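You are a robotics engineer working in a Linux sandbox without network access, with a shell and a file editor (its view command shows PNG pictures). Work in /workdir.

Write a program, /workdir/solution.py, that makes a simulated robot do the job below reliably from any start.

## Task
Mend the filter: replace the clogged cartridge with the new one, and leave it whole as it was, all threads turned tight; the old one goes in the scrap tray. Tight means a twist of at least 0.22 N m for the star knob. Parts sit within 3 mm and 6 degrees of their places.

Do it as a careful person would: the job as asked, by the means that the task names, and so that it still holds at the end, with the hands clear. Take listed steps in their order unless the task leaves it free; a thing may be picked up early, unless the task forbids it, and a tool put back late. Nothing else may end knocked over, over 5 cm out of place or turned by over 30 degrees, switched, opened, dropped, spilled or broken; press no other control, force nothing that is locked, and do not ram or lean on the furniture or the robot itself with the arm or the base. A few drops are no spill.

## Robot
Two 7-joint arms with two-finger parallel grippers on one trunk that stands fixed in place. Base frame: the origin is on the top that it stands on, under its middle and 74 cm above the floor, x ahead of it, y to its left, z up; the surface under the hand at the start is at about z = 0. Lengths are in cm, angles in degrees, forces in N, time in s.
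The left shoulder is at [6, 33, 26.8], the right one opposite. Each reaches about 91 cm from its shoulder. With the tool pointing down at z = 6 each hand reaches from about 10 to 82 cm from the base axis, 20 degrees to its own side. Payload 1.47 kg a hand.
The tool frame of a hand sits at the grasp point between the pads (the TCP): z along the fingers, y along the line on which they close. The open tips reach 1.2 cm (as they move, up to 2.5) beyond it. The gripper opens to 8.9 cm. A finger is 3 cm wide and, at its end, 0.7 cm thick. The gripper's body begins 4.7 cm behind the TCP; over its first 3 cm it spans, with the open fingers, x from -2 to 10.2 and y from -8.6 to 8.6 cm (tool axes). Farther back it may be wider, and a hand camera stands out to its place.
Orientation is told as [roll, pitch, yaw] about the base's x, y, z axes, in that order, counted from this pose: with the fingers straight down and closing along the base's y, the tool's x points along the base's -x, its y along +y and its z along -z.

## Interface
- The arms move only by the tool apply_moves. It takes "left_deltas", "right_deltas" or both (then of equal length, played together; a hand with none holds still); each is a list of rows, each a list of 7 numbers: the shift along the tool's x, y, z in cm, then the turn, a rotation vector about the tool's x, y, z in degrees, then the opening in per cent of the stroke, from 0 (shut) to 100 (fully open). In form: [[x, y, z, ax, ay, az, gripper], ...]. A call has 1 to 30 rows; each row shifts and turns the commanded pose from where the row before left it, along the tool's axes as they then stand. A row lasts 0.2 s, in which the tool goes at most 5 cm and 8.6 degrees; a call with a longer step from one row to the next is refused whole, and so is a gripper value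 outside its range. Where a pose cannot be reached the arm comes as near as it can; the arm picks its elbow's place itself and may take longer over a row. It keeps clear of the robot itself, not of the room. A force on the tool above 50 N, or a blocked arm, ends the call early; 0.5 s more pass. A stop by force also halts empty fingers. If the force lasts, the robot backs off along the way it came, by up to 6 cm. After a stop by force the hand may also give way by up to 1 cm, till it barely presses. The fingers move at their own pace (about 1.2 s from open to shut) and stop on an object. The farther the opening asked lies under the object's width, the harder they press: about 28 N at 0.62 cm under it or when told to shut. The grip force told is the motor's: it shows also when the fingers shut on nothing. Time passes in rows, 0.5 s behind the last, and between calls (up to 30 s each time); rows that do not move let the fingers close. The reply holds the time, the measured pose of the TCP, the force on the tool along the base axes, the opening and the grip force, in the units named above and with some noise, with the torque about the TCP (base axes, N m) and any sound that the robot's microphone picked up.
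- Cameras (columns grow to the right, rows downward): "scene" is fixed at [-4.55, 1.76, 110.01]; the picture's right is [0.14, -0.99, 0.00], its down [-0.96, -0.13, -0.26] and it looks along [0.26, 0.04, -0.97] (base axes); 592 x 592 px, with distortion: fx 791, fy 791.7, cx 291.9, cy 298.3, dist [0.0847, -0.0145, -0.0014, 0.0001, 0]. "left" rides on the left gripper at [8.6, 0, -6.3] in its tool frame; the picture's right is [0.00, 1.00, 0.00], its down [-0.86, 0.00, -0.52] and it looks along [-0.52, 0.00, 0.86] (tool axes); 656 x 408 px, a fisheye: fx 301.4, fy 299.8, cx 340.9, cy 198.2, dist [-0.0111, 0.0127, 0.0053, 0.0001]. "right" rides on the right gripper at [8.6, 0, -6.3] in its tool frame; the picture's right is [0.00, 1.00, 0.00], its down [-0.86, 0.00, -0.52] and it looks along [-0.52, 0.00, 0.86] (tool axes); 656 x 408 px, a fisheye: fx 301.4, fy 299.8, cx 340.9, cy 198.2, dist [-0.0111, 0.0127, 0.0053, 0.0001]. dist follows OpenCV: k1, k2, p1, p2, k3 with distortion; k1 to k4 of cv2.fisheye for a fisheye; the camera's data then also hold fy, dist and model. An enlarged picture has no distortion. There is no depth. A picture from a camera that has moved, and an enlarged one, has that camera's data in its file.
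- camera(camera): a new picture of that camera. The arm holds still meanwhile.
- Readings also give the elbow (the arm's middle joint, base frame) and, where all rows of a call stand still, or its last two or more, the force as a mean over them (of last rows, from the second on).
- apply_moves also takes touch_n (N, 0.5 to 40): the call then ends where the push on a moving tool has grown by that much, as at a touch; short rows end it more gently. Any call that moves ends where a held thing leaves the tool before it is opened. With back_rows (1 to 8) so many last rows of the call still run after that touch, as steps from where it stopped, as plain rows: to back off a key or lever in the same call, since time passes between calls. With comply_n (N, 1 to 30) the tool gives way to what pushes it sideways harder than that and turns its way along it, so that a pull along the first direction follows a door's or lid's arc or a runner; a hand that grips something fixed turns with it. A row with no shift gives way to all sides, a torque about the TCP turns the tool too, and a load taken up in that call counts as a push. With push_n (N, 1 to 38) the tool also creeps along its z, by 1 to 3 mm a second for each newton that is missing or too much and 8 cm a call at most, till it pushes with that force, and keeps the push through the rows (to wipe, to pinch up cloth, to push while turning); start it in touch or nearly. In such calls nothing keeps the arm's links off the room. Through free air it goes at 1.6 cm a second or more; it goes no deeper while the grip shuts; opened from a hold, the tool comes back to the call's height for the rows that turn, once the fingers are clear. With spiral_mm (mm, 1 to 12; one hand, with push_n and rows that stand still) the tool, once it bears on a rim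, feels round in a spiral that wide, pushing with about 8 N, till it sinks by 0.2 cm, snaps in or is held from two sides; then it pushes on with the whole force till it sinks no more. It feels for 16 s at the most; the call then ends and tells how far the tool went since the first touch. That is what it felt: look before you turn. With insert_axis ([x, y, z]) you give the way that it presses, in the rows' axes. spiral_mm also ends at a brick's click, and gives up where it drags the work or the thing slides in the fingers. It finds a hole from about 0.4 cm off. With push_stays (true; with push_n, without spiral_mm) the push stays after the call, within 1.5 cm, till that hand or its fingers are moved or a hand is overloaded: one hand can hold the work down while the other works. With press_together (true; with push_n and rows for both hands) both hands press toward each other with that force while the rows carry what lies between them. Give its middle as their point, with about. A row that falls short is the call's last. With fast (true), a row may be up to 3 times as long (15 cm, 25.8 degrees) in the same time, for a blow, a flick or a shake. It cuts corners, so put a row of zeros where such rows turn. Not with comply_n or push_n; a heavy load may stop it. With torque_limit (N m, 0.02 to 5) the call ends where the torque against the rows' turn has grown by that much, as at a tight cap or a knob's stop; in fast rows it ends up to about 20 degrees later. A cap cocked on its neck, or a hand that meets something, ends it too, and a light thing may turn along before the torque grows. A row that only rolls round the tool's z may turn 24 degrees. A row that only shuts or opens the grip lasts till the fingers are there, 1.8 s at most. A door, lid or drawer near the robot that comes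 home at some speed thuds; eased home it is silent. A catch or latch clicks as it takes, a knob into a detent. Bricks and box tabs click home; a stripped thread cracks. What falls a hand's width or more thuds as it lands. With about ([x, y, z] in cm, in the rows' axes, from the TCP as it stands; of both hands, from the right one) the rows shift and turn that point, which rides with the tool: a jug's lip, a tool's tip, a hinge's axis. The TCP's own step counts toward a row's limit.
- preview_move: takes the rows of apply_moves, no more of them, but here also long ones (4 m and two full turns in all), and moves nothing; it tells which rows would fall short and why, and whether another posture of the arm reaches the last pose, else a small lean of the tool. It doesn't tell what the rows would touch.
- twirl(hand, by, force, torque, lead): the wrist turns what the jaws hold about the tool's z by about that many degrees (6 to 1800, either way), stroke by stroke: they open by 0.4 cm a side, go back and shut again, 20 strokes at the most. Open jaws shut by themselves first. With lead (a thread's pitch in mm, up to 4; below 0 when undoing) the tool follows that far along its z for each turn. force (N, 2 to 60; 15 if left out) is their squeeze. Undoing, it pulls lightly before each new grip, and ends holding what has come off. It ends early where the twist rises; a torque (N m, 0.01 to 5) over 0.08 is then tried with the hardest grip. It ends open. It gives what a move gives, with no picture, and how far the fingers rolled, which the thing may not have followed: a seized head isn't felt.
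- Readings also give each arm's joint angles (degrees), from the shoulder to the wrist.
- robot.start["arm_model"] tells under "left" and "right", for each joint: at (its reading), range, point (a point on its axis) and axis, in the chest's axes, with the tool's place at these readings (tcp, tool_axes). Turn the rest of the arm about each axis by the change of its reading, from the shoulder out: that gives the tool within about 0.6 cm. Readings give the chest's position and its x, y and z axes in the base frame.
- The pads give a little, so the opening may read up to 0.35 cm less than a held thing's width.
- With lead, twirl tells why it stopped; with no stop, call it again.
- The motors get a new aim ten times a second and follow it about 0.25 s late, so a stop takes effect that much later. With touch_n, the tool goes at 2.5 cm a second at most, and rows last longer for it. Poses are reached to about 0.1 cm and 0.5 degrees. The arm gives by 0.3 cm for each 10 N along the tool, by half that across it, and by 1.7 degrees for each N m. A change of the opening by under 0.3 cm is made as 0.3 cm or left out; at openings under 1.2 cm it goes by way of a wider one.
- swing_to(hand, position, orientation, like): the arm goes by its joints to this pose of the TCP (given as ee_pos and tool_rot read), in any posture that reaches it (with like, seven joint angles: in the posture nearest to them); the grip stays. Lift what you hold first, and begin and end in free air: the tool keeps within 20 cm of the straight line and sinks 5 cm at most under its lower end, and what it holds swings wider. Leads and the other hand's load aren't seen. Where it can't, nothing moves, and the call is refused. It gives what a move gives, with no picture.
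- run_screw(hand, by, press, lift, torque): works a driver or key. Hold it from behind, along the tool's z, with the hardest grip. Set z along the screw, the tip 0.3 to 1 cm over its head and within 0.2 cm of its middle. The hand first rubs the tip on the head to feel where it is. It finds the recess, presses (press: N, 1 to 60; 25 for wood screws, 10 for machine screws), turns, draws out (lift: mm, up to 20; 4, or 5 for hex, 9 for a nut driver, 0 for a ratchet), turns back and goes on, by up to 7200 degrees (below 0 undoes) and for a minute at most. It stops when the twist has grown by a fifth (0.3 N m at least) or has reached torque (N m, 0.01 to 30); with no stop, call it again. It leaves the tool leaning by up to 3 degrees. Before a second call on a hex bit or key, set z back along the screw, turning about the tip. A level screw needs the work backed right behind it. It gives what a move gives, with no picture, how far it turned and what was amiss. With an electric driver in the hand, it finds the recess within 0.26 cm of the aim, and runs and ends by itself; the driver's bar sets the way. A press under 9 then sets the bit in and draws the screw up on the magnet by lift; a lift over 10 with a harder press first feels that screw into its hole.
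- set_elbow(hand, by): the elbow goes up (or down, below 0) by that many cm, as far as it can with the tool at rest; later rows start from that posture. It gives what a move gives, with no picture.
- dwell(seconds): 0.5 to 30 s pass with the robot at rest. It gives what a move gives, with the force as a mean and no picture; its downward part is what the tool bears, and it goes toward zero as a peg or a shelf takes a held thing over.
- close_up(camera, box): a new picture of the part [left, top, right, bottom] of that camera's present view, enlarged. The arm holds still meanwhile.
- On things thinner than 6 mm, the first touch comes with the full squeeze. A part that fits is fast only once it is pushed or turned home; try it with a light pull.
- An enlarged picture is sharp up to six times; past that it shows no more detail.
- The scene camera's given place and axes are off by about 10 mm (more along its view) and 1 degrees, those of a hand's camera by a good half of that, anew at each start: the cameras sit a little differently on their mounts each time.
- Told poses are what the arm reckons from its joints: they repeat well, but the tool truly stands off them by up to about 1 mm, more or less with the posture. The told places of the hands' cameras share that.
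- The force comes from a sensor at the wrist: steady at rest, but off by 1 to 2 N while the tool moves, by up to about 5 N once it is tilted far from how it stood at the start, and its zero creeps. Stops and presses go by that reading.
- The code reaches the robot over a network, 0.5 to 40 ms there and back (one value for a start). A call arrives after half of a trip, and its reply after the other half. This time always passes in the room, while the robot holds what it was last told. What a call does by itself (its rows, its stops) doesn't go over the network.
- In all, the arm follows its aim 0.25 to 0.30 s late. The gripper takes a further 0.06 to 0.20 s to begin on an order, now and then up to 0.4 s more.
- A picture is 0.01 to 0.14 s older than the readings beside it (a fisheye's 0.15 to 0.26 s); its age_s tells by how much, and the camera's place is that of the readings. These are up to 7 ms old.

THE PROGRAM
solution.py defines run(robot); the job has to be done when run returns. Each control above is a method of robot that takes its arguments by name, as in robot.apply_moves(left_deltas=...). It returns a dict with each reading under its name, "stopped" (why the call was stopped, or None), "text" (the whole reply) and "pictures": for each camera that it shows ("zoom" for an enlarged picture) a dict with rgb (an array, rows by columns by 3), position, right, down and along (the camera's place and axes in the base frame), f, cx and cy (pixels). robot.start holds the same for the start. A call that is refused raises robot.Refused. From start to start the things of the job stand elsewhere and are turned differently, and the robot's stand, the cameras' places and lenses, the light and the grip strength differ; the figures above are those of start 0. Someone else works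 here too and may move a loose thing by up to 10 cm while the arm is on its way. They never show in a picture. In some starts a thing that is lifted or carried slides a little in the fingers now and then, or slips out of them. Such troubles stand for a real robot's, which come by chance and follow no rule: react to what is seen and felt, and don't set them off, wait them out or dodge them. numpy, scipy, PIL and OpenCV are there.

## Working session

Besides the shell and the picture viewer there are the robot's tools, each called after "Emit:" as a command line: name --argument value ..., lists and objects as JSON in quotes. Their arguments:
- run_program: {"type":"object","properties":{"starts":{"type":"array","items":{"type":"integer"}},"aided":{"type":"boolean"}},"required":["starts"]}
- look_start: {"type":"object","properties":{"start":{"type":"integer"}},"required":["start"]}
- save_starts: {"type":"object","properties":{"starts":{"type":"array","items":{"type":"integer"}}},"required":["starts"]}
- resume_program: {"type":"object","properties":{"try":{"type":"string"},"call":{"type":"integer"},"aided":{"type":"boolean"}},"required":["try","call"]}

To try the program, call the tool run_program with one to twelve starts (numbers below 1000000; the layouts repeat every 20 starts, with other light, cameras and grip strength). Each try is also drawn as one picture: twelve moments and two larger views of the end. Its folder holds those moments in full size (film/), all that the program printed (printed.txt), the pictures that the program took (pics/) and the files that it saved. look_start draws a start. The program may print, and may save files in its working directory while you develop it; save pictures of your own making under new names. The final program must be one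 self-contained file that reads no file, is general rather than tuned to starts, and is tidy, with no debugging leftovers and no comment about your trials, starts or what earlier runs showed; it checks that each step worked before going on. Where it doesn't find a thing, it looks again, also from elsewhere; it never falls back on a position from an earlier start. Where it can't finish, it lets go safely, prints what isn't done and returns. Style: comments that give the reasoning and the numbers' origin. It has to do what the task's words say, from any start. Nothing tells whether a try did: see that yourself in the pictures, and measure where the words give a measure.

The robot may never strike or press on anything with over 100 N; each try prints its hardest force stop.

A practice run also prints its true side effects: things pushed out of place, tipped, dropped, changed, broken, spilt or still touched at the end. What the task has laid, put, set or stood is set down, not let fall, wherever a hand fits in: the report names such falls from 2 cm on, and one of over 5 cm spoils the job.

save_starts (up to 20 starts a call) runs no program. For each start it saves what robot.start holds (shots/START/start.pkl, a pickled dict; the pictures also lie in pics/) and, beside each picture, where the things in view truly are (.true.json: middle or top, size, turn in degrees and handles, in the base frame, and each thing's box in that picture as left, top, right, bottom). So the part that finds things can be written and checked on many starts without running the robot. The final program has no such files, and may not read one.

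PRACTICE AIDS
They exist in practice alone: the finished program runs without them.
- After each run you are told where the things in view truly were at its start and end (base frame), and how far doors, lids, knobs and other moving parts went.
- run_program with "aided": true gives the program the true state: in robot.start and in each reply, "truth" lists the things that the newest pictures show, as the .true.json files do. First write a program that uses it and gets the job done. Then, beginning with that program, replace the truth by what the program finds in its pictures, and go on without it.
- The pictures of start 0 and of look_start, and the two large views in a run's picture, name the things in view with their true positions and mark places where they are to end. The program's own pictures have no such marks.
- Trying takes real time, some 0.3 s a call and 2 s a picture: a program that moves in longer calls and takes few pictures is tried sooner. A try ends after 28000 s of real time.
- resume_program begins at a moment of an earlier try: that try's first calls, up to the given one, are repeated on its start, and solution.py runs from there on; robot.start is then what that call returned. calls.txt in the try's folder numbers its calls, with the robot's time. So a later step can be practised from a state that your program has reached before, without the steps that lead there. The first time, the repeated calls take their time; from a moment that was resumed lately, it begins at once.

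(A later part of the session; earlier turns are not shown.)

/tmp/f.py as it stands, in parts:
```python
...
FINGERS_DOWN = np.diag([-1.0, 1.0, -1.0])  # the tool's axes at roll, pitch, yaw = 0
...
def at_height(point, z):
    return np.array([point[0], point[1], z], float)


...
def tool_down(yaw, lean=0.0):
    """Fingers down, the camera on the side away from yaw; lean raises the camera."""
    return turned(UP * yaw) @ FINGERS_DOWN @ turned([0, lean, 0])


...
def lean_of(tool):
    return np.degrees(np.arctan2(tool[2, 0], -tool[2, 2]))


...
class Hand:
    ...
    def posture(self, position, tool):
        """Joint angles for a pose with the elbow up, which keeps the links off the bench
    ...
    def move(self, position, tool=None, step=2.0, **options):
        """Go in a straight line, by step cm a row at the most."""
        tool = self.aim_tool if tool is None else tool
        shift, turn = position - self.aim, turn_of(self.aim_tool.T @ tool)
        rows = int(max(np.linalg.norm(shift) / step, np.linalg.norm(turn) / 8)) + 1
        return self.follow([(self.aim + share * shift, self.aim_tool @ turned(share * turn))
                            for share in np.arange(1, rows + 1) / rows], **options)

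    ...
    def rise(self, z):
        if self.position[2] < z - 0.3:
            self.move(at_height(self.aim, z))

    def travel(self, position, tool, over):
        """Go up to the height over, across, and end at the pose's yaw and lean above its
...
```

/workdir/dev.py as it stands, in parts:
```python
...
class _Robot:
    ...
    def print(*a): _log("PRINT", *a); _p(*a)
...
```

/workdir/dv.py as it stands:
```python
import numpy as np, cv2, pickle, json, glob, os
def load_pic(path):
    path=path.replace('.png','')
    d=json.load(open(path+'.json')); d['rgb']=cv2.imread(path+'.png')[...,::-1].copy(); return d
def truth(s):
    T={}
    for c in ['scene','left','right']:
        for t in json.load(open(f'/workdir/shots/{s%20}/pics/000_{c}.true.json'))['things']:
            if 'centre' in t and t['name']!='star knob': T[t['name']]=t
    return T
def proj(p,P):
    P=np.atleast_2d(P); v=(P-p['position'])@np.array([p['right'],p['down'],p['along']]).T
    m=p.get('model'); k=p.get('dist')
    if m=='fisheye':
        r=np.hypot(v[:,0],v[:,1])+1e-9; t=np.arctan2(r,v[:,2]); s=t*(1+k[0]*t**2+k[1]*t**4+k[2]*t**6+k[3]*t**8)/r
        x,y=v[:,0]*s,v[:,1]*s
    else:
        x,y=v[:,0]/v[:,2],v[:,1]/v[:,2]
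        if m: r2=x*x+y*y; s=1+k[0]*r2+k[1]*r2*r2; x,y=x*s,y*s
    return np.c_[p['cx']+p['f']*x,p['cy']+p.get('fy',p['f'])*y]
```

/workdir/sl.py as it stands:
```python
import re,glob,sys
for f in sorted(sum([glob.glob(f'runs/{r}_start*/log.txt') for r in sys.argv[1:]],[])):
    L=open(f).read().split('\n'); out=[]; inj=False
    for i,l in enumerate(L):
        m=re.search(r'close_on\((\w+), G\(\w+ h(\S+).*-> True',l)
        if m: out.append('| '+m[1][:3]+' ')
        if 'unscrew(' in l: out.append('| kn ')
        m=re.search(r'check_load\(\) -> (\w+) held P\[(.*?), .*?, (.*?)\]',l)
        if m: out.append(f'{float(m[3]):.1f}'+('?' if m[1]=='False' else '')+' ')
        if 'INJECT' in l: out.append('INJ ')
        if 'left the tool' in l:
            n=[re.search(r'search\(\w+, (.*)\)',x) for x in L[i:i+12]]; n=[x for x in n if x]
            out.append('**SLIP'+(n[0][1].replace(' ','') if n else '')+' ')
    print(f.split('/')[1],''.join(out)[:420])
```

Emit:
run_program --starts '[121,122,123,124,125,127,128,129,130,131,136,137]' --aided true

```text
start 121: the program ran to its end; ended at 1471 s after 496 calls; force stops 0; side effects: none; picture: runs/045_start121/film.png
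truly, at the start (base frame, cm): cartridge middle [23.1, -16.8, 3.2], turned 68.0 degrees; filter cover middle [53.0, -6.0, 7.7], turned 0.0 degrees; star knob middle [46.8, -6.0, 12.0], turned 0.0 degrees; star knob middle [59.2, -6.0, 12.0], turned 0.0 degrees; clogged cartridge middle [53.0, -6.0, 6.2], turned 0.0 degrees; scrap tray top [73.2, -16.0, 0.4], turned -26.0 degrees; leaflet middle [59.2, 23.1, 13.3], turned 18.0 degrees
truly, at the end (base frame, cm): cartridge middle [53.0, -6.0, 6.2], turned 28.0 degrees; filter cover middle [53.0, -6.0, 7.7], turned 0.0 degrees; star knob middle [46.8, -6.0, 12.0], turned 116.0 degrees; star knob middle [59.2, -6.0, 12.0], turned 170.0 degrees; clogged cartridge middle [70.1, -15.9, 3.6], turned -5.0 degrees; scrap tray top [73.2, -16.0, 0.4], turned -26.0 degrees

start 122: the program ran to its end; ended at 1505 s after 478 calls; force stops 0; side effects: none; picture: runs/045_start122/film.png
truly, at the start (base frame, cm): cartridge middle [23.3, 11.6, 3.2], turned -44.0 degrees; filter cover middle [29.0, -3.0, 7.7], turned -90.0 degrees; star knob middle [29.0, 3.2, 12.0], turned -90.0 degrees; star knob middle [29.0, -9.2, 12.0], turned -90.0 degrees; clogged cartridge middle [29.0, -3.0, 6.2], turned -90.0 degrees; scrap tray top [33.7, -29.1, 0.4], turned -92.0 degrees; leaflet middle [59.2, -13.3, 13.3], turned -98.0 degrees; scrap tray middle [33.7, -29.1, 1.5], turned -92.0 degrees
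truly, at the end (base frame, cm): cartridge middle [29.0, -3.0, 6.2], turned -14.0 degrees; filter cover middle [29.0, -2.9, 7.7], turned -90.0 degrees; star knob middle [29.0, 3.2, 12.0], turned -112.0 degrees; star knob middle [29.0, -9.2, 12.0], turned 140.0 degrees; clogged cartridge middle [34.1, -30.9, 3.6], turned -146.0 degrees; scrap tray top [33.7, -29.1, 0.4], turned -92.0 degrees

start 123: the program ran to its end; ended at 1909 s after 729 calls; force stops 0; side effects: none; picture: runs/045_start123/film.png
truly, at the start (base frame, cm): cartridge middle [36.2, 16.7, 3.2], turned 149.0 degrees; filter cover middle [24.0, 7.0, 7.7], turned -90.0 degrees; star knob middle [24.0, 13.2, 12.0], turned -90.0 degrees; star knob middle [24.0, 0.8, 12.0], turned -90.0 degrees; clogged cartridge middle [24.0, 7.0, 6.2], turned -90.0 degrees; scrap tray top [19.9, -18.3, 0.4], turned -101.0 degrees; leaflet middle [56.8, 10.9, 13.3], turned -84.0 degrees; scrap tray middle [19.9, -18.3, 1.5], turned -101.0 degrees
truly, at the end (base frame, cm): cartridge middle [24.0, 7.0, 6.2], turned 79.0 degrees; filter cover middle [24.0, 7.0, 7.7], turned -90.0 degrees; star knob middle [24.0, 13.2, 12.0], turned 70.0 degrees; star knob middle [24.0, 0.8, 12.0], turned 154.0 degrees; clogged cartridge middle [20.1, -16.8, 3.6], turned -103.0 degrees; scrap tray top [19.9, -18.3, 0.4], turned -101.0 degrees; white strainer block middle [20.5, -85.5, 0.7], turned -90.0 degrees

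start 124: the program ran to its end; ended at 1488 s after 486 calls; force stops 0; side effects: none; picture: runs/045_start124/film.png
truly, at the start (base frame, cm): cartridge middle [37.0, 27.9, 3.2], turned -174.0 degrees; filter cover middle [29.0, 12.0, 7.7], turned -90.0 degrees; star knob middle [29.0, 18.2, 12.0], turned -90.0 degrees; star knob middle [29.0, 5.8, 12.0], turned -90.0 degrees; clogged cartridge middle [29.0, 12.0, 6.2], turned -90.0 degrees; scrap tray top [20.6, -15.0, 0.4], turned -84.0 degrees; leaflet middle [58.3, 17.3, 13.3], turned -107.0 degrees
truly, at the end (base frame, cm): cartridge middle [29.0, 12.0, 6.2], turned 97.0 degrees; filter cover middle [29.0, 11.9, 7.6], turned -90.0 degrees; star knob middle [29.0, 18.2, 12.0], turned 47.0 degrees; star knob middle [29.0, 5.8, 12.0], turned 46.0 degrees; clogged cartridge middle [21.0, -16.1, 3.6], turned -124.0 degrees; scrap tray top [20.6, -15.0, 0.4], turned -84.0 degrees; white strainer block middle [25.5, -80.5, 0.7], turned -90.0 degrees

start 125: the program ran to its end; ended at 1480 s after 496 calls; force stops 0; side effects: none; picture: runs/045_start125/film.png
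truly, at the start (base frame, cm): cartridge middle [17.3, 10.7, 3.2], turned 130.0 degrees; filter cover middle [29.0, 2.0, 7.7], turned -90.0 degrees; star knob middle [29.0, 8.2, 12.0], turned -90.0 degrees; star knob middle [29.0, -4.2, 12.0], turned -90.0 degrees; clogged cartridge middle [29.0, 2.0, 6.2], turned -90.0 degrees; scrap tray top [22.2, -25.7, 0.4], turned -67.0 degrees; leaflet middle [54.1, 2.2, 13.3], turned -105.0 degrees; scrap tray middle [22.2, -25.7, 1.5], turned -67.0 degrees
truly, at the end (base frame, cm): cartridge middle [29.0, 2.0, 6.2], turned 141.0 degrees; filter cover middle [29.0, 2.0, 7.7], turned -90.0 degrees; star knob middle [29.0, 8.2, 12.0], turned 34.0 degrees; star knob middle [29.0, -4.2, 12.0], turned 64.0 degrees; clogged cartridge middle [24.2, -24.0, 3.6], turned -117.0 degrees; scrap tray top [22.2, -25.7, 0.4], turned -67.0 degrees

start 127: the program ran to its end; ended at 1435 s after 476 calls; force stops 0; side effects: none; picture: runs/045_start127/film.png
truly, at the start (base frame, cm): cartridge middle [24.0, 44.7, 3.2], turned -17.0 degrees; filter cover middle [29.0, 12.0, 7.7], turned -90.0 degrees; star knob middle [29.0, 18.2, 12.0], turned -90.0 degrees; star knob middle [29.0, 5.8, 12.0], turned -90.0 degrees; clogged cartridge middle [29.0, 12.0, 6.2], turned -90.0 degrees; scrap tray top [30.3, -7.6, 0.4], turned -87.0 degrees; scrap tray middle [30.3, -7.6, 1.5], turned -87.0 degrees; leaflet middle [61.5, 21.0, 13.3], turned -85.0 degrees
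truly, at the end (base frame, cm): cartridge middle [29.0, 12.0, 6.2], turned -146.0 degrees; filter cover middle [29.0, 12.0, 7.7], turned -90.0 degrees; star knob middle [29.0, 18.2, 12.0], turned 43.0 degrees; star knob middle [29.0, 5.8, 12.0], turned 57.0 degrees; clogged cartridge middle [31.0, -9.0, 3.6], turned -111.0 degrees; scrap tray top [30.3, -7.6, 0.4], turned -87.0 degrees; white strainer block middle [25.5, -80.5, 0.7], turned -90.0 degrees

start 128: the program ran to its end; ended at 1983 s after 771 calls; force stops 0; side effects: none; picture: runs/045_start128/film.png
truly, at the start (base frame, cm): cartridge middle [29.8, 33.4, 3.2], turned -90.0 degrees; filter cover middle [24.0, 7.0, 7.7], turned -90.0 degrees; star knob middle [24.0, 13.2, 12.0], turned -90.0 degrees; star knob middle [24.0, 0.8, 12.0], turned -90.0 degrees; clogged cartridge middle [24.0, 7.0, 6.2], turned -90.0 degrees; scrap tray top [24.7, -20.9, 0.4], turned -121.0 degrees; leaflet middle [59.4, -3.3, 13.3], turned -91.0 degrees; scrap tray middle [24.7, -20.9, 1.5], turned -121.0 degrees
truly, at the end (base frame, cm): cartridge middle [29.8, 33.4, 3.2], turned -90.0 degrees; star knob middle [48.9, 15.6, 2.2], turned 24.0 degrees; star knob middle [38.4, 6.5, 1.5], turned 126.0 degrees; white strainer block middle [20.5, -85.5, 0.7], turned -90.0 degrees
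Stopped: the second knob is nowhere to be seen. Not done: take the second knob off; take the cover off; put the clogged cartridge in the tray; seat the new cartridge; put the cover on; screw the second knob on; screw the first knob on; turn both knobs tight.

start 129: the program ran to its end; ended at 1214 s after 524 calls; force stops 0; side effects: none; picture: runs/045_start129/film.png
truly, at the start (base frame, cm): cartridge middle [32.4, 34.8, 3.2], turned -7.0 degrees; filter cover middle [29.0, 7.0, 7.7], turned -90.0 degrees; star knob middle [29.0, 13.2, 12.0], turned -90.0 degrees; star knob middle [29.0, 0.8, 12.0], turned -90.0 degrees; clogged cartridge middle [29.0, 7.0, 6.2], turned -90.0 degrees; scrap tray top [24.5, -20.5, 0.4], turned -121.0 degrees; leaflet middle [57.8, 4.5, 13.3], turned -95.0 degrees; scrap tray middle [24.5, -20.5, 1.5], turned -121.0 degrees
truly, at the end (base frame, cm): cartridge middle [39.8, 13.0, 2.5], turned 158.0 degrees; filter cover middle [54.0, 46.0, 5.3], turned 15.0 degrees; star knob middle [43.9, 36.0, 1.5], turned -176.0 degrees; star knob middle [38.0, 24.0, 1.5], turned 157.0 degrees; clogged cartridge middle [25.1, -20.1, 3.6], turned -118.0 degrees; scrap tray top [24.5, -20.5, 0.4], turned -121.0 degrees; white strainer block middle [25.5, -85.5, 0.7], turned -90.0 degrees
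Stopped: there is no free place for the new cartridge. Not done: seat the new cartridge; put the cover on; screw the second knob on; screw the first knob on; turn both knobs tight.

start 130: the program ran to its end; ended at 1480 s after 490 calls; force stops 0; side effects: none; picture: runs/045_start130/film.png
truly, at the start (base frame, cm): cartridge middle [35.8, 15.0, 3.2], turned 106.0 degrees; filter cover middle [29.0, 2.0, 7.7], turned -90.0 degrees; star knob middle [29.0, 8.2, 12.0], turned -90.0 degrees; star knob middle [29.0, -4.2, 12.0], turned -90.0 degrees; clogged cartridge middle [29.0, 2.0, 6.2], turned -90.0 degrees; scrap tray top [31.7, -26.2, 0.4], turned -110.0 degrees; scrap tray middle [31.7, -26.2, 1.5], turned -110.0 degrees; leaflet middle [59.1, -1.4, 13.3], turned -97.0 degrees
truly, at the end (base frame, cm): cartridge middle [29.0, 2.0, 6.2], turned 36.0 degrees; filter cover middle [29.0, 1.9, 7.7], turned -90.0 degrees; star knob middle [29.0, 8.2, 12.0], turned 66.0 degrees; star knob middle [29.0, -4.2, 12.0], turned 65.0 degrees; clogged cartridge middle [32.0, -25.1, 3.6], turned -137.0 degrees; scrap tray top [31.7, -26.2, 0.4], turned -110.0 degrees

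start 131: the program ran to its end; ended at 1601 s after 567 calls; force stops 0; side effects: none; picture: runs/045_start131/film.png
truly, at the start (base frame, cm): cartridge middle [18.9, 21.5, 3.2], turned 49.0 degrees; filter cover middle [29.0, 7.0, 7.7], turned -90.0 degrees; star knob middle [29.0, 13.2, 12.0], turned -90.0 degrees; star knob middle [29.0, 0.8, 12.0], turned -90.0 degrees; clogged cartridge middle [29.0, 7.0, 6.2], turned -90.0 degrees; scrap tray top [29.3, -17.8, 0.4], turned -96.0 degrees; leaflet middle [49.4, 19.7, 13.3], turned -99.0 degrees; scrap tray middle [29.3, -17.8, 1.5], turned -96.0 degrees
truly, at the end (base frame, cm): cartridge middle [29.0, 7.0, 6.2], turned 28.0 degrees; filter cover middle [29.0, 7.1, 7.7], turned -90.0 degrees; star knob middle [29.0, 13.2, 12.0], turned 62.0 degrees; star knob middle [29.0, 0.8, 12.0], turned -18.0 degrees; clogged cartridge middle [30.0, -16.9, 3.6], turned -121.0 degrees; scrap tray top [29.3, -17.8, 0.4], turned -96.0 degrees; white strainer block middle [25.5, -85.5, 0.7], turned -90.0 degrees

start 136: the program ran to its end; ended at 1481 s after 488 calls; force stops 0; side effects: none; picture: runs/045_start136/film.png
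truly, at the start (base frame, cm): cartridge middle [33.1, 22.2, 3.2], turned 134.0 degrees; filter cover middle [29.0, 2.0, 7.7], turned -90.0 degrees; star knob middle [29.0, 8.2, 12.0], turned -90.0 degrees; star knob middle [29.0, -4.2, 12.0], turned -90.0 degrees; clogged cartridge middle [29.0, 2.0, 6.2], turned -90.0 degrees; scrap tray top [26.7, -27.1, 0.4], turned -50.0 degrees; scrap tray middle [26.7, -27.1, 1.5], turned -50.0 degrees; leaflet middle [60.9, 11.3, 13.3], turned -90.0 degrees
truly, at the end (base frame, cm): cartridge middle [29.0, 2.0, 6.2], turned 64.0 degrees; filter cover middle [29.0, 1.9, 7.7], turned -90.0 degrees; star knob middle [29.0, 8.2, 12.0], turned 55.0 degrees; star knob middle [29.0, -4.2, 12.0], turned -47.0 degrees; clogged cartridge middle [27.1, -27.9, 3.6], turned -133.0 degrees; scrap tray top [26.7, -27.1, 0.4], turned -50.0 degrees

start 137: the program ran to its end; ended at 1543 s after 496 calls; force stops 0; side effects: none; picture: runs/045_start137/film.png
truly, at the start (base frame, cm): cartridge middle [30.0, 29.1, 3.2], turned 19.0 degrees; filter cover middle [24.0, -3.0, 7.7], turned -90.0 degrees; star knob middle [24.0, 3.2, 12.0], turned -90.0 degrees; star knob middle [24.0, -9.2, 12.0], turned -90.0 degrees; clogged cartridge middle [24.0, -3.0, 6.2], turned -90.0 degrees; scrap tray top [29.5, -31.1, 0.4], turned -111.0 degrees; leaflet middle [46.4, 3.8, 13.3], turned -85.0 degrees; scrap tray middle [29.5, -31.1, 1.5], turned -111.0 degrees
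truly, at the end (base frame, cm): cartridge middle [24.0, -3.0, 6.2], turned -70.0 degrees; filter cover middle [24.0, -3.0, 7.7], turned -90.0 degrees; star knob middle [24.0, 3.2, 12.0], turned 159.0 degrees; star knob middle [24.0, -9.2, 12.0], turned -114.0 degrees; clogged cartridge middle [29.1, -31.0, 3.6], turned -150.0 degrees; scrap tray top [29.5, -31.1, 0.4], turned -111.0 degrees
```

```bash
cd /workdir; python sl.py 045 | cut -c1-260; ./tl 045_start129 300 530 70 'elbow| fl |pick\(| fh ' | cut -c1-130
```

```text
045_start121 | kn 3.5 3.5 3.5 | kn 3.6 3.6 3.6 | cov 10.9 10.9 10.9 | clo 5.6 5.5 5.5 | new 5.4 5.5 5.4 | cov 10.8 10.8 10.8 10.8 | sec 2.8 2.8 2.7 | fir 3.8 3.8 3.8 
045_start122 | kn 2.9 2.9 3.0 | kn 2.9 2.9 2.8 | cov 10.8 10.8 10.8 | clo 5.5 5.5 5.6 | new 5.4 5.4 5.4 | cov 10.8 10.9 10.8 | sec 2.7 2.8 2.8 | fir 2.8 2.8 2.8 
045_start123 | kn 2.8 **SLIP[37.0,-7.0,20.07] | fir 0.6 0.7 0.6 0.6 | fir 3.1 **SLIP[39.86,-16.69,29.83] | fir 1.1 1.0 1.0 1.1 | fir 2.9 **SLIP[39.05,-17.29,29.77] | fir 0.7 **SLIP[38.26,41.58,27.0] | fir 2.9 2.8 2.9 2.9 | kn 2.8 2.8 2.8 | cov 10.9 10.9 10.9 |
045_start124 | kn 2.8 2.8 2.8 | kn 2.7 2.7 2.7 | cov 10.8 10.8 10.8 | clo 5.6 5.5 5.6 | new 5.4 5.4 5.4 | cov 10.9 10.9 10.9 | sec 2.8 2.9 2.8 | fir 2.8 2.8 2.7 
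045_start125 | kn 2.8 2.8 2.8 | kn 2.8 2.8 2.8 | cov 10.9 10.9 10.9 | clo 5.5 5.5 5.5 | new 5.5 5.5 5.5 5.4 | cov 10.8 10.8 10.8 | sec 2.8 2.8 2.8 | fir 2.8 2.7 2.8 
045_start127 | kn 2.8 2.8 2.7 | kn 2.8 2.7 2.8 | cov 10.9 10.9 11.0 | clo 5.5 5.5 5.5 | new 5.5 5.4 5.5 | cov 10.9 10.9 10.9 | sec 2.8 2.8 2.8 | fir 2.8 2.8 2.8 
045_start128 | kn 3.1 3.1 4.7 | kn **SLIP[37.18,16.81,23.1] 
045_start129 | kn 3.0 3.0 3.0 | kn 2.9 2.9 2.9 | cov 10.8 10.8 10.9 | clo 5.5 5.4 5.6 | new **SLIP[29.04,6.96,22.9] | new 5.6 **SLIP[35.57,45.73,25.73] | new 0.2 0.2 0.1 0.2 | new 2.7 2.7 1.7 1.6 1.5 1.6 1.6 2.0 
045_start130 | kn 2.7 2.8 2.7 | kn 2.8 2.8 2.9 | cov 10.9 10.9 10.8 | clo 5.5 5.6 5.5 | new 5.5 5.5 5.5 | cov 10.9 10.9 10.9 | sec 2.8 2.8 2.8 | fir 2.8 2.8 2.8 
045_start131 | kn 3.1 3.1 3.1 | kn 3.0 3.0 2.9 | cov 10.9 10.9 10.9 | clo 5.5 5.6 5.7 | new 5.5 5.5 5.5 | new 5.5 5.5 5.5 5.4 | cov 10.8 10.8 10.8 10.8 | sec 2.8 2.8 2.8 | fir 2.7 2.7 2.7 
045_start136 | kn 3.0 3.0 3.0 | kn 3.2 3.2 3.2 | cov 11.0 11.0 11.0 | clo 5.5 5.5 5.5 | new 5.5 5.5 5.5 | cov 10.8 10.8 10.8 | sec 2.8 2.8 2.8 | fir 2.8 2.8 2.9 
045_start137 | kn 3.0 3.0 3.0 | kn 2.9 2.9 2.9 | cov 10.9 10.9 10.9 | clo 5.6 5.5 5.5 | new 5.5 5.5 5.4 5.5 | cov 10.9 10.9 10.8 | sec 2.8 2.8 2.8 | fir 2.8 2.8 2.7 
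#300 close True 
#300 fit_load(0, 3.00, 6.50)
#302 STOP apply_moves stopped in row 20 (left hand): the held thing left the tool; the commanded pose is now the measured one
#302 SOUND heard: thud
#302 !! fit_load Slipped 
#304 search(new, [29.04, 6.96, 22.9])
#311 ff[28.2, 10.4, 6.4] (P[26.82, 9.87, 7.34] tilt 92.6 spin -0, 0.40) TRUE cartri off [0.62, 3.66, 0.39] tilt 18
#313 ff[31.8, 10.4, 6.4] (P[32.33, 12.0, 1.51] tilt 20.0 spin -90, 0.35) TRUE cartri off [2.93, 4.7, -2.28] tilt 18
#315 ff[27.8, 1.6, 6.4] (P[32.64, 2.15, 6.21] tilt 74.0 spin 180, 0.48) TRUE cartri off [0.17, -4.05, 0.3] tilt 18
#317 ff[29.04, 6.96, 5.9] (P[29.19, 7.03, 4.38] tilt 17.3 spin 40, 0.63) TRUE cartri off [0.25, 0.0, 0.64] tilt 18
#323 ff[27.4, 3.6, 6.4] (P[30.41, 4.41, 7.7] tilt 15.0 spin 149, 0.47) TRUE cartri off [0.95, -0.96, 3.99] tilt 18
#325 ff[31.8, 4.0, 6.4] (P[26.28, 4.61, 8.18] tilt 99.9 spin -2, 0.45) TRUE cartri off [0.03, -1.72, 0.84] tilt 18
#327 ff[27.4, 12.4, 6.4] (P[26.14, 8.61, 2.0] tilt 90.2 spin 90, 0.59) TRUE cartri off [-3.25, 5.61, -4.81] tilt 18
#329 ff[29.04, 6.96, 5.9] (P[28.93, 7.08, 3.74] tilt 18.2 spin 43, 0.68) TRUE cartri off [0.03, 0.01, -0.02] tilt 18
#336 ff[29.8, 11.6, 6.4] (P[31.6, 12.11, 1.86] tilt 22.5 spin -149, 0.39) TRUE cartri off [1.15, 5.29, -1.99] tilt 18
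#338 ff[25.4, 11.2, 6.4] (P[25.33, 7.23, 5.56] tilt 77.0 spin 90, 0.48) TRUE cartri off [-4.1, 4.15, -0.52] tilt 18
#340 ff[30.2, 2.8, 6.4] (P[31.18, 5.58, 5.59] tilt 20.9 spin 177, 0.49) TRUE cartri off [0.63, -0.56, 1.78] tilt 18
#342 ff[29.04, 6.96, 5.9] (P[29.08, 7.15, 3.73] tilt 18.1 spin 28, 0.73) TRUE cartri off [0.11, 0.05, -0.03] tilt 18
#342 cg (left h5.5 turn 120 lean 0) 
#346 fd(16.78, 0.50) -> False [29.91, 5.53, 16.83] gap 6.29
#351 fd(9.37, 0.20) -> False [29.88, 5.44, 9.36] gap 6.29
#358 close True 
#358 fit_load(0, 3.00, 6.50)
#358 set_aside((left))
#360 check_load() -> True held P[-1.92, -0.1, 5.59] tilt 161.6 spin -101 lean 18.4 gap 4.93
#360 free ([36.0, 49.0, 0.0] yaw -152 tilt 0) 
#362 STOP apply_moves stopped in row 19 (left hand): the held thing left the tool; the commanded pose is now the measured one
#362 SOUND heard: thud
#362 !! set_aside Slipped 
#362 !! fit_load Slipped 
#364 search(new, [35.57, 45.73, 25.73])
#371 ff[30.2, 42.4, 6.4] (P[31.2, 41.97, 2.63] tilt 90.1 spin -171, 0.74) TRUE cartri off [0.04, 0.09, 0.12] tilt 90
#371 cg (left h5.5 turn 0 lean 0) 
#375 fd(10.21, 0.50) -> False [25.66, 41.19, 10.24] gap 6.32
#383 fd(2.65, 0.20) -> False [25.78, 41.09, 2.61] gap 6.32
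#390 close True 
#390 fit_load(0, 3.00, 6.50)
#390 set_aside((left))
#392 check_load() -> True held P[5.51, -0.02, 0.16] tilt 90.5 spin -180 lean -89.5 gap 4.93
#392 free ([36.0, 49.0, 0.0] yaw -172 tilt 90) 
#399 check_load() -> True held P[5.52, -0.05, 0.18] tilt 90.6 spin -180 lean -89.4 gap 4.93
#402 fd(5.63, 0.50) -> False [33.79, 48.7, 5.58] gap 4.93
#402 set_down(S([36.0, 49.0, 0.0] yaw -172 tilt 90))
#404 check_load() -> True held P[5.52, -0.01, 0.15] tilt 90.6 spin -180 lean -89.4 gap 4.93
#404 lower(S([36.0, 49.0, 0.0] yaw -172 tilt 90), 2.00)
#409 fd(2.00, 0.20) -> True [33.75, 48.64, 2.63] gap 4.93
#411 check_load() -> True held P[5.51, -0.01, 0.17] tilt 90.6 spin -180 lean -89.4 gap 4.93
#411 lower -> 0.02 
#411 let_go()
#416 set_down -> True 
#416 set_aside -> False 
#416 fit_load -> False 
#416 cg (left h5.5 turn 180 lean -40) 
#422 fd(10.54, 0.50) -> False [33.47, 48.85, 14.34] gap 6.29
#429 fd(3.04, 0.20) -> False [33.45, 48.88, 13.91] gap 6.29
#429 close False 
#429 cg (left h3.2 turn 180 lean -40) 
#436 fd(10.54, 0.50) -> False [35.8, 49.24, 10.55] gap 6.29
#441 fd(3.01, 0.20) -> False [35.83, 49.16, 2.99] gap 6.29
#448 close True 
#448 fit_load(0, 3.00, 6.50)
#448 set_aside((left))
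#450 check_load() -> True held P[-2.1, -0.1, 2.68] tilt 132.8 spin 0 lean 47.2 gap 4.84
#450 free ([36.0, 49.0, 0.0] yaw -152 tilt 0) 
#459 check_load() -> True held P[-2.02, -0.04, 2.66] tilt 132.9 spin 0 lean 47.1 gap 4.8
#462 fd(6.40, 0.50) -> False [35.46, 48.64, 14.59] gap 4.8
#462 set_down(S([36.0, 49.0, 0.0] yaw -152 tilt 0))
#464 check_load() -> True held P[-2.73, -0.07, 1.66] tilt 119.4 spin 0 lean 60.6 gap 4.8
#464 lower(S([36.0, 49.0, 0.0] yaw -152 tilt 0), 2.00)
#469 fd(3.18, 0.20) -> False [35.43, 48.68, 14.5] gap 4.8
```

View /workdir/runs/045_start129/film.png

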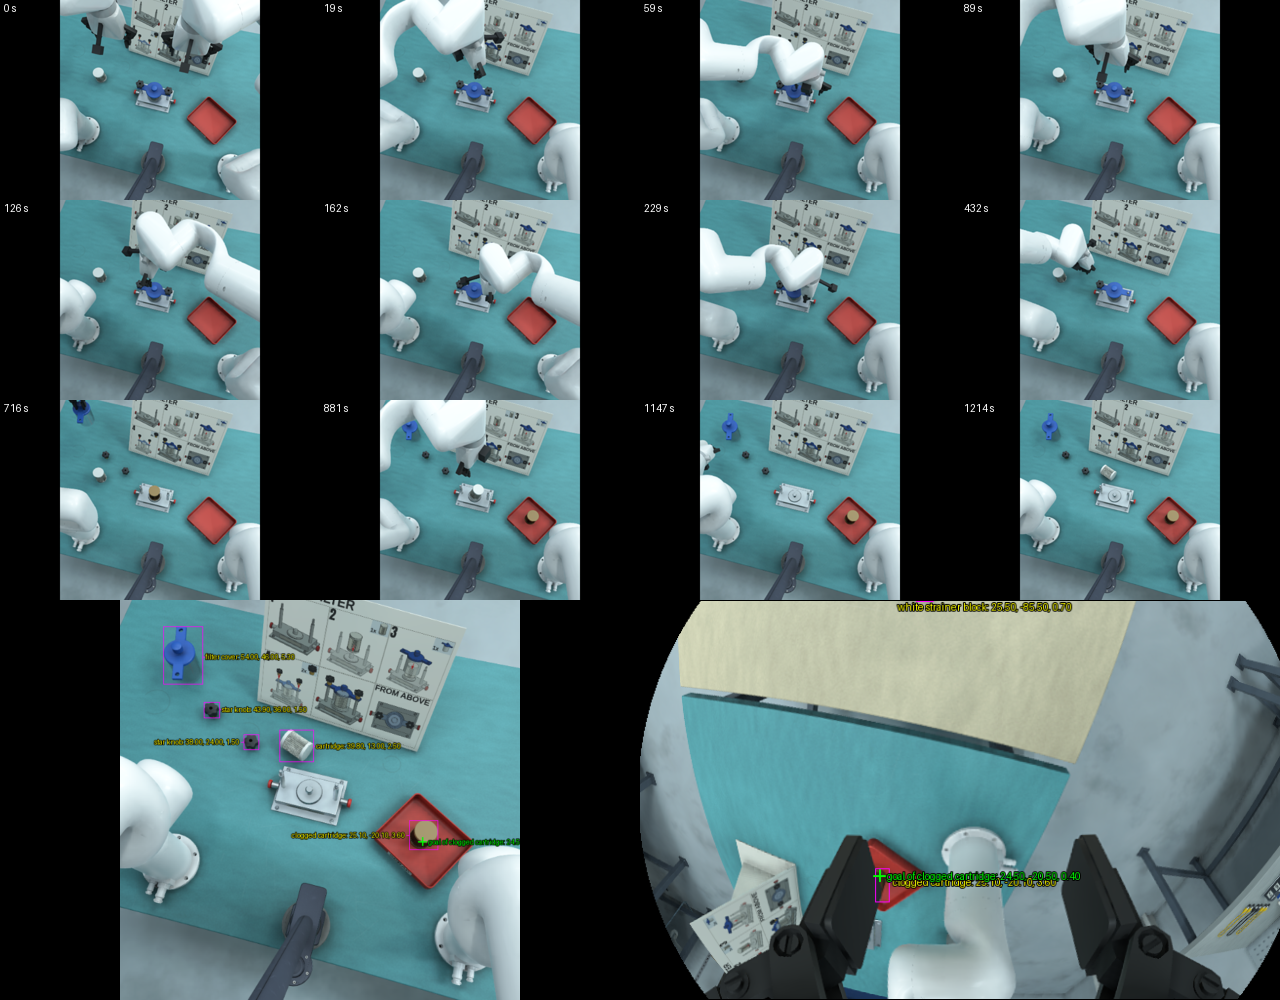

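```bash
cd /workdir; ./tl 045_start129 469 530 70 'elbowX| fl |pick\(| fh ' | cut -c1-130; ./tl 045_start129 416 462 70 'fl |pick\(| fh |check|close|fit_l' | cut -c1-130; ./tl 045_start128 100 330 90 'elbow| fl |pick\(| fh ' | cut -c1-130 | grep -v "TRUE \(cartri\|clogge\|leafle\|scrap\|filter\)"
```

```text
#469 fd(3.18, 0.20) -> False [35.43, 48.68, 14.5] gap 4.8
#471 check_load() -> True held P[-2.75, -0.05, 1.63] tilt 119.0 spin 0 lean 61.0 gap 4.8
#471 lower -> inf 
#471 set_down -> False 
#471 free ([32.0, 56.0, 0.0] yaw -139 tilt 90) 
#474 swing([32.02, 55.97, 29.77], tool(-139)) [32.49, 54.8, 29.62] gap 4.8
#474 free ([40.0, 56.0, 0.0] yaw -146 tilt 90) 
#476 swing([40.02, 55.97, 27.35], tool(-146)) [32.58, 54.77, 29.52] gap 4.8
#476 free ([37.0, -8.0, 0.0] yaw 127 tilt 90) 
#478 swing([36.97, -8.02, 27.35], tool(127)) [35.44, 16.57, 28.13] gap 4.8
#478 free ([41.0, 12.0, 0.0] yaw 69 tilt 90) 
#480 swing([40.97, 12.02, 27.35], tool(69)) [36.02, 16.01, 28.09] gap 4.84
#480 free ([48.0, 59.0, 0.0] yaw -148 tilt 90) 
#482 swing([48.01, 58.97, 27.35], tool(-148)) [39.27, 27.8, 28.09] gap 4.8
#482 free ([41.0, 4.0, 0.0] yaw 60 tilt 90) 
#484 swing([40.97, 4.02, 27.35], tool(60)) [39.41, 25.45, 27.99] gap 4.8
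#484 free ([53.0, 35.0, 0.0] yaw 162 tilt 90) 
#486 swing([52.98, 34.97, 27.35], tool(162)) [39.6, 25.61, 28.09] gap 4.8
#486 !! set_aside Trouble there is no free place for the new cartridge
#486 !! fit_load Trouble there is no free place for the new cartridge
#486 !! fit_part Trouble there is no free place for the new cartridge
#486 PRINT Stopped: there is no free place for the new cartridge. Not done: seat the new cartridge; put the cover on; screw the se
#486 set_aside()
#488 check_load() -> True held P[-2.79, -0.08, 1.51] tilt 118.6 spin 0 lean 61.4 gap 4.8
#488 free ([36.0, 49.0, 0.0] yaw -152 tilt 90) 
#490 swing([36.01, 48.92, 27.31], tool(-152)) [36.88, 42.75, 27.2] gap 4.8
#490 free ([32.0, 56.0, 0.0] yaw -139 tilt 90) 
#492 swing([32.03, 55.93, 27.31], tool(-139)) [35.66, 45.79, 27.08] gap 4.8
#492 free ([40.0, 56.0, 0.0] yaw -146 tilt 90) 
#494 swing([40.02, 55.92, 27.31], tool(-146)) [35.77, 46.45, 26.92] gap 4.8
#494 free ([37.0, -8.0, 0.0] yaw 127 tilt 90) 
#497 swing([36.92, -8.02, 27.31], tool(127)) [36.31, 21.58, 27.25] gap 4.8
#497 free ([41.0, 12.0, 0.0] yaw 69 tilt 90) 
#499 elbow [-95.7, -36.6, 117.8, 84.1, -176.5, -80.3, 95.9]
#500 swing([40.94, 12.05, 27.31], tool(69)) [40.97, 12.25, 27.27] gap 4.8
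#504 elbow [-93.4, -39.1, 112.4, 84.3, -172.6, -80.4, 92.0]
#505 swing([40.94, 12.05, 27.31], tool(69)) [40.93, 12.17, 27.31] gap 4.8
#507 check_load() -> True held P[-2.85, -0.12, 1.55] tilt 118.8 spin 0 lean 61.2 gap 4.84
#510 fd(5.49, 0.50) -> False [40.89, 11.93, 5.56] gap 4.8
#510 set_down(S([41.0, 12.0, 0.0] yaw 69 tilt 90))
#512 check_load() -> True held P[-2.87, -0.09, 1.56] tilt 118.9 spin 0 lean 61.1 gap 4.8
#512 lower(S([41.0, 12.0, 0.0] yaw 69 tilt 90), 2.00)
#515 fd(1.89, 0.20) -> True [40.92, 11.96, 3.51] gap 4.77
#517 check_load() -> True held P[-2.55, -0.07, 1.98] tilt 120.6 spin 0 lean 59.4 gap 4.77
#517 lower -> 0.49 
#517 let_go()
#522 set_down -> True 
#522 set_aside -> False 
#522 park(left)
#524 swing([14.27, 63.91, 38.0], tool(-105)) [14.2, 63.94, 37.94] gap 7.13
#524 END cpu 74.233341487
#416 set_down -> True 
#416 set_aside -> False 
#416 cg (left h5.5 turn 180 lean -40) 
#422 fd(10.54, 0.50) -> False [33.47, 48.85, 14.34] gap 6.29
#429 fd(3.04, 0.20) -> False [33.45, 48.88, 13.91] gap 6.29
#429 cg (left h3.2 turn 180 lean -40) 
#432 elbow [-28.9, -57.2, -7.0, 164.7, 17.6, 37.1, 142.9]
#436 fd(10.54, 0.50) -> False [35.8, 49.24, 10.55] gap 6.29
#441 fd(3.01, 0.20) -> False [35.83, 49.16, 2.99] gap 6.29
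#448 set_aside((left))
#450 free ([36.0, 49.0, 0.0] yaw -152 tilt 0) 
#454 elbow [-17.2, -66.1, -12.6, 170.6, -24.1, 31.1, 16.7]
#462 fd(6.40, 0.50) -> False [35.46, 48.64, 14.59] gap 4.8
#462 set_down(S([36.0, 49.0, 0.0] yaw -152 tilt 0))
#102 fs (P[23.93, 13.23, 10.51] spin 30, 0.93) 
#107 fs (P[23.94, 13.23, 10.5] spin -30, 0.90) 
#107 calibrate P[23.93, 7.02, 0.0] spin 90 [-0.03 0.63 0.95 0.17 -0.49 0.38]
#107 survey()
#111 spot_tray(.) -> False [25.0, -21.0, 0.4]
#114 spot_tray(.) -> True [24.0, -22.0, 0.4]
#117 spot_tray(.) -> True [25.0, -21.0, 0.4]
#120 spot_tray(.) -> True [25.0, -21.0, 0.4]
#120 unscrew(-1)
#120 park(right)
#121 swing([14.28, -63.91, 38.0], tool(105)) [14.22, -63.95, 38.02] gap 8.89
#132 fs (P[24.07, 0.75, 10.58] spin -30, 0.87) 
#133 fd(13.38, 0.50) -> False [24.07, 0.82, 13.41] gap 5.0
#135 twirl(-1800, torque=0.80) -> [24.02, 0.77, 13.87] gap 5.04 rolled -950.0
#136 twirl(-1800, torque=0.80) -> [24.03, 0.79, 14.21] gap 5.04 rolled -720.0
#137 twirl(-1800, torque=0.80) -> it has come off its thread and is still held [24.03, 0.72, 14.92] gap 3.35 rolled -540.0
#137 set_aside()
#137 free ([38.0, 7.0, 0.0] yaw 141 tilt 0) 
#147 check_load() -> True held P[0.13, -0.0, 3.11] tilt 178.2 spin 127 lean -1.8 gap 3.35
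#150 fd(6.12, 0.50) -> False [38.08, 6.99, 6.01] gap 3.28
#150 set_down(S([38.0, 7.0, 0.0] yaw 141 tilt 0))
#152 check_load() -> True held P[0.11, -0.03, 3.11] tilt 179.0 spin 133 lean -0.9 gap 3.28
#152 lower(S([38.0, 7.0, 0.0] yaw 141 tilt 0), 2.00)
#155 fd(2.52, 0.20) -> True [37.96, 7.03, 5.05] gap 3.28
#157 check_load() -> True held P[-0.0, 0.01, 4.74] tilt 156.8 spin -178 lean -23.1 gap 3.28
#157 lower -> -0.03 
#157 let_go()
#162 fs (P[38.49, 6.57, 0.0] spin -174, 0.91) 
#162 set_down -> True 
#162 set_aside -> True 
#162 unscrew(1)
#169 fs (P[24.04, 13.16, 10.55] spin -30, 0.88) 
#170 fd(13.35, 0.50) -> False [24.02, 13.21, 13.23] gap 5.0
#172 twirl(-1800, torque=0.80) -> [23.98, 13.12, 13.72] gap 5.04 rolled -970.0
#173 twirl(-1800, torque=0.80) -> [23.98, 13.13, 13.95] gap 5.04 rolled -720.0
#174 twirl(-1800, torque=0.80) -> it has come off its thread and is still held [24.0, 13.11, 14.52] gap 3.35 rolled -540.0
#174 set_aside()
#174 free ([38.0, 17.0, 0.0] yaw 153 tilt 0) 
#177 STOP apply_moves stopped in row 6 (left hand): the held thing left the tool; the commanded pose is now the measured one
#177 SOUND heard: thud
#177 !! set_aside Slipped 
#179 search(second, [37.18, 16.81, 23.1])
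#187 ff[49.4, 15.6, 3.0] (P[47.81, 15.7, 2.79] tilt 86.4 spin -1, 0.49) TRUE star k off [0.41, 0.08, 0.69] tilt 135
#195 ff[49.0, 16.0, 3.0] (P[47.75, 15.29, 2.8] tilt 85.0 spin 32, 0.50) TRUE star k off [0.12, 0.48, 0.73] tilt 135
#207 ff[49.4, 15.6, 3.0] (P[48.43, 15.76, 1.72] tilt 106.9 spin -10, 0.53) TRUE star k off [0.94, -0.1, -0.91] tilt 135
#216 ff[49.8, 15.6, 3.0] (P[47.92, 15.98, 2.44] tilt 86.4 spin -18, 0.48) TRUE star k off [0.44, -0.09, 0.34] tilt 135
#224 ff[49.0, 16.0, 3.0] (P[47.67, 15.42, 2.94] tilt 78.5 spin 24, 0.48) TRUE star k off [0.12, 0.42, 1.04] tilt 135
#238 ff[49.0, 15.6, 3.0] (P[50.93, 15.67, 0.09] tilt 40.9 spin -177, 0.73) TRUE star k off [1.05, 0.03, -0.97] tilt 135
#238 cg (left h2.8 turn 180 lean -15) 
#244 fd(10.01, 0.50) -> False [48.88, 15.54, 9.92] gap 4.75
#246 search(second, [49.62, 15.61, 1.6])
#253 ff[50.2, 15.6, 3.0] (P[48.12, 15.73, 1.8] tilt 97.6 spin 6, 0.51) TRUE star k off [0.69, 0.29, -0.59] tilt 135
#262 ff[49.8, 16.0, 3.0] (P[47.69, 15.53, 2.97] tilt 98.5 spin 11, 0.53) TRUE star k off [0.25, 0.22, 0.55] tilt 135
#264 ff[40.2, -9.2, 3.0] (P[39.7, -9.67, 2.04] tilt 39.1 spin 76, 0.34) TRUE star k off [1.53, -15.26, 1.7] tilt 0
#266 ff[51.8, 10.0, 3.0] (P[51.52, 9.04, 0.18] tilt 12.4 spin 24, 0.50) TRUE star k off [2.9, -6.41, -0.55] tilt 135
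#272 ff[49.4, 15.6, 3.0] (P[47.78, 15.86, 2.12] tilt 101.9 spin -13, 0.55) TRUE star k off [0.32, -0.06, -0.39] tilt 135
#276 ff[60.6, 39.2, 3.0] (P[60.71, 39.82, 2.12] tilt 38.9 spin -124, 0.34) TRUE star k off [11.29, 23.44, 1.08] tilt 135
#281 ff[49.8, 15.6, 3.0] (P[47.88, 16.09, 2.0] tilt 99.4 spin -15, 0.52) TRUE star k off [0.42, 0.12, -0.44] tilt 135
#290 ff[49.4, 16.0, 3.0] (P[47.77, 15.48, 2.91] tilt 70.7 spin 28, 0.43) TRUE star k off [0.12, 0.54, 1.21] tilt 135
#294 ff[44.2, -11.2, 3.0] (P[44.55, -10.83, 3.12] tilt 39.2 spin 107, 0.34) TRUE star k off [5.86, -16.42, 2.78] tilt 0
#302 ff[49.0, 15.6, 3.0] (P[50.91, 15.68, 0.14] tilt 40.3 spin -177, 0.73) TRUE star k off [1.04, 0.03, -0.91] tilt 135
#304 ff[51.0, 33.6, 3.0] (P[50.69, 33.74, 2.94] tilt 39.6 spin -135, 0.32) TRUE star k off [1.11, 17.47, 1.9] tilt 135
#310 ff[50.2, 15.6, 3.0] (P[48.28, 15.6, 3.12] tilt 108.6 spin 7, 0.54) TRUE star k off [0.79, 0.18, 0.44] tilt 135
#320 ff[49.8, 16.0, 3.0] (P[48.18, 15.63, 3.19] tilt 95.5 spin 10, 0.56) TRUE star k off [0.75, 0.28, 0.84] tilt 135
#324 ff[51.8, 10.4, 3.0] (P[51.39, 9.88, 0.07] tilt 14.0 spin 19, 0.49) TRUE star k off [2.7, -6.01, -0.67] tilt 135
#330 ff[49.8, 15.2, 3.0] (P[48.11, 15.91, 1.04] tilt 91.3 spin -8, 0.52) TRUE star k off [0.69, 0.11, -1.19] tilt 135
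```

View /workdir/runs/045_start128/film.png

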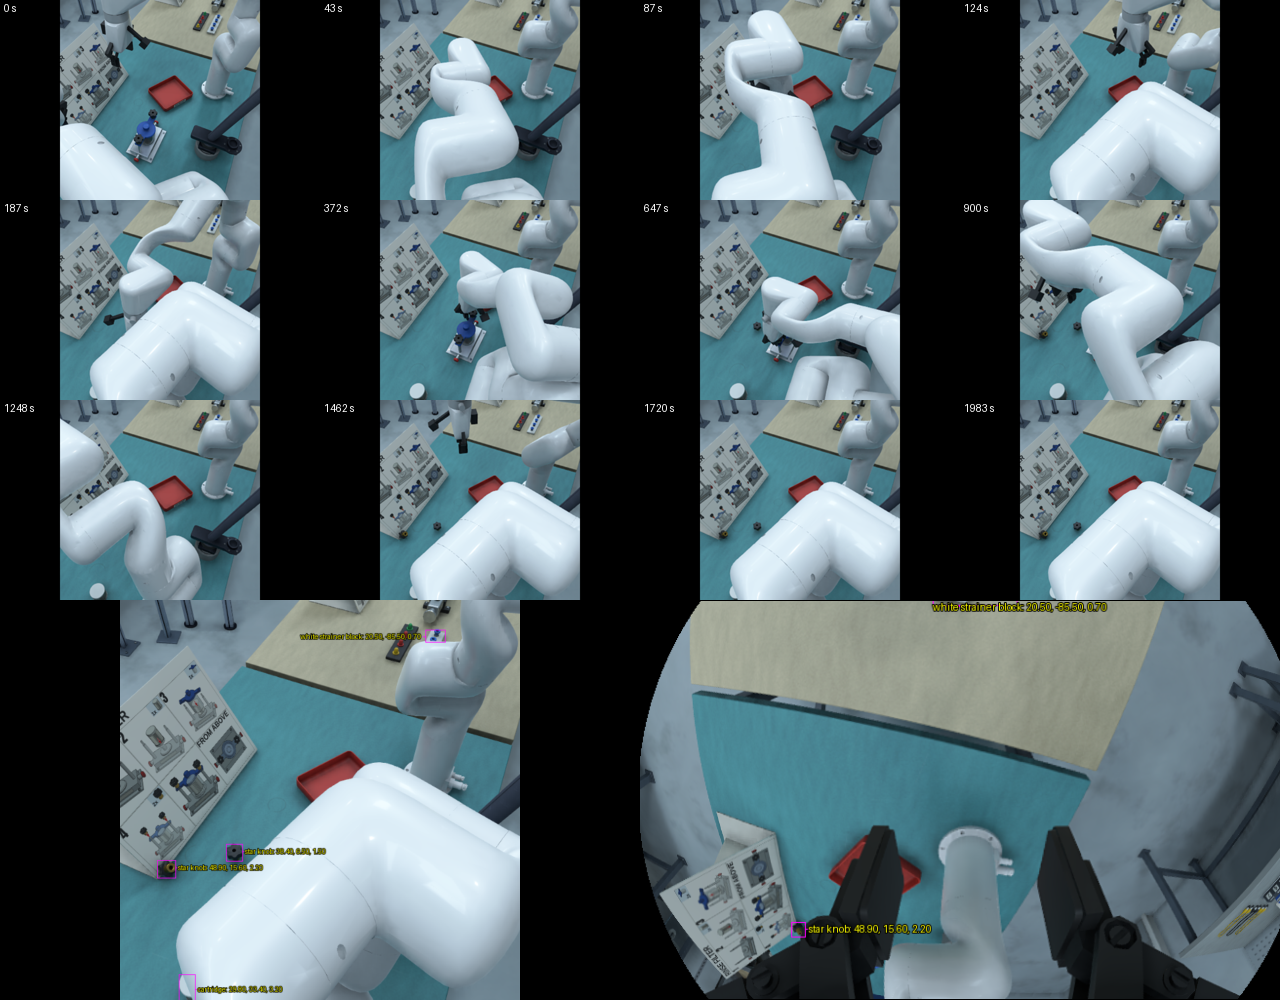

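```bash
cd /workdir; python - <<'E'
import pickle,numpy as np
st=pickle.load(open('runs/045_start129/state_416.pkl','rb'))
np.set_printoptions(suppress=True,precision=1,linewidth=150)
for k,v in st['arm']['left'].items(): print(k,np.array(v).round(2).tolist())
E
cat > r1.py <<'E'
def body(m,H,robot):
    h=H['left']; h.opening=0
    def show(t): print(t, h.position, h.joints, round(lean_of(h.tool)), h.reply['text'][:260].replace('\n',' / '))
    def pv(rows): print('PV', robot.preview_move(left_deltas=rows)['text'][:900])
    show('at'); print('posture',h.posture(h.position,h.tool))
    d=(np.array([0,0,-1.])@h.tool).tolist()
    pv([[*(np.array(d)*4).tolist(),0,0,0,0]]*6)
    for z in (24,20,16,12,8,5):
        print(z,'ik',h.posture(at_height(h.position,z),h.tool).round(0))
    for z in (20,16,12,8):
        h.move(at_height(h.aim,z)); show(z)
    pv([[*(np.array(d)*2).tolist(),0,0,0,0]]*3)
    h.rise(29.7); show('up')
    p=np.array([32.02, 55.97, 29.77]); t=tool_down(-139,-29)
    print('ik',h.posture(p,t))
    try: h.travel(p,t,29)
    except Blocked as e: print(e)
    show('tr')
    try: print(robot.swing_to(hand='left',position=p.tolist(),orientation=Rotation.from_matrix(t @ FINGERS_DOWN).as_euler("xyz", degrees=True).tolist(),like=h.posture(p,t).tolist())['text'][:300])
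    except Exception as e: print('REF',e)
E
python mkres.py 045_start129 459 r1.py
```

```text
at [65.01, -41.15, -26.04, 124.41, -16.84, 93.57, -136.3]
range [[-175.0, 175.0], [-116.0, 118.0], [-175.0, 175.0], [-3.0, 181.0], [-175.0, 175.0], [-95.0, 178.0], [-175.0, 175.0]]
point [[6.0, 33.0, 0.0], [6.0, 33.0, 0.0], [-2.15, 50.48, 22.06], [1.44, 48.23, 25.17], [27.36, 26.54, 34.71], [27.36, 26.54, 34.71], [32.86, 21.29, 25.01]]
axis [[0.0, 0.0, -1.0], [0.91, 0.42, 0.0], [0.28, -0.6, -0.75], [0.67, 0.68, -0.29], [-0.72, 0.69, -0.06], [0.69, 0.72, 0.0], [-0.0, -0.0, 1.0]]Traceback (most recent call last):
  File "<stdin>", line 4, in <module>
numpy._core._exceptions._UFuncOutputCastingError: Cannot cast ufunc 'multiply' output from dtype('float64') to dtype('bool') with casting rule 'same_kind'
```

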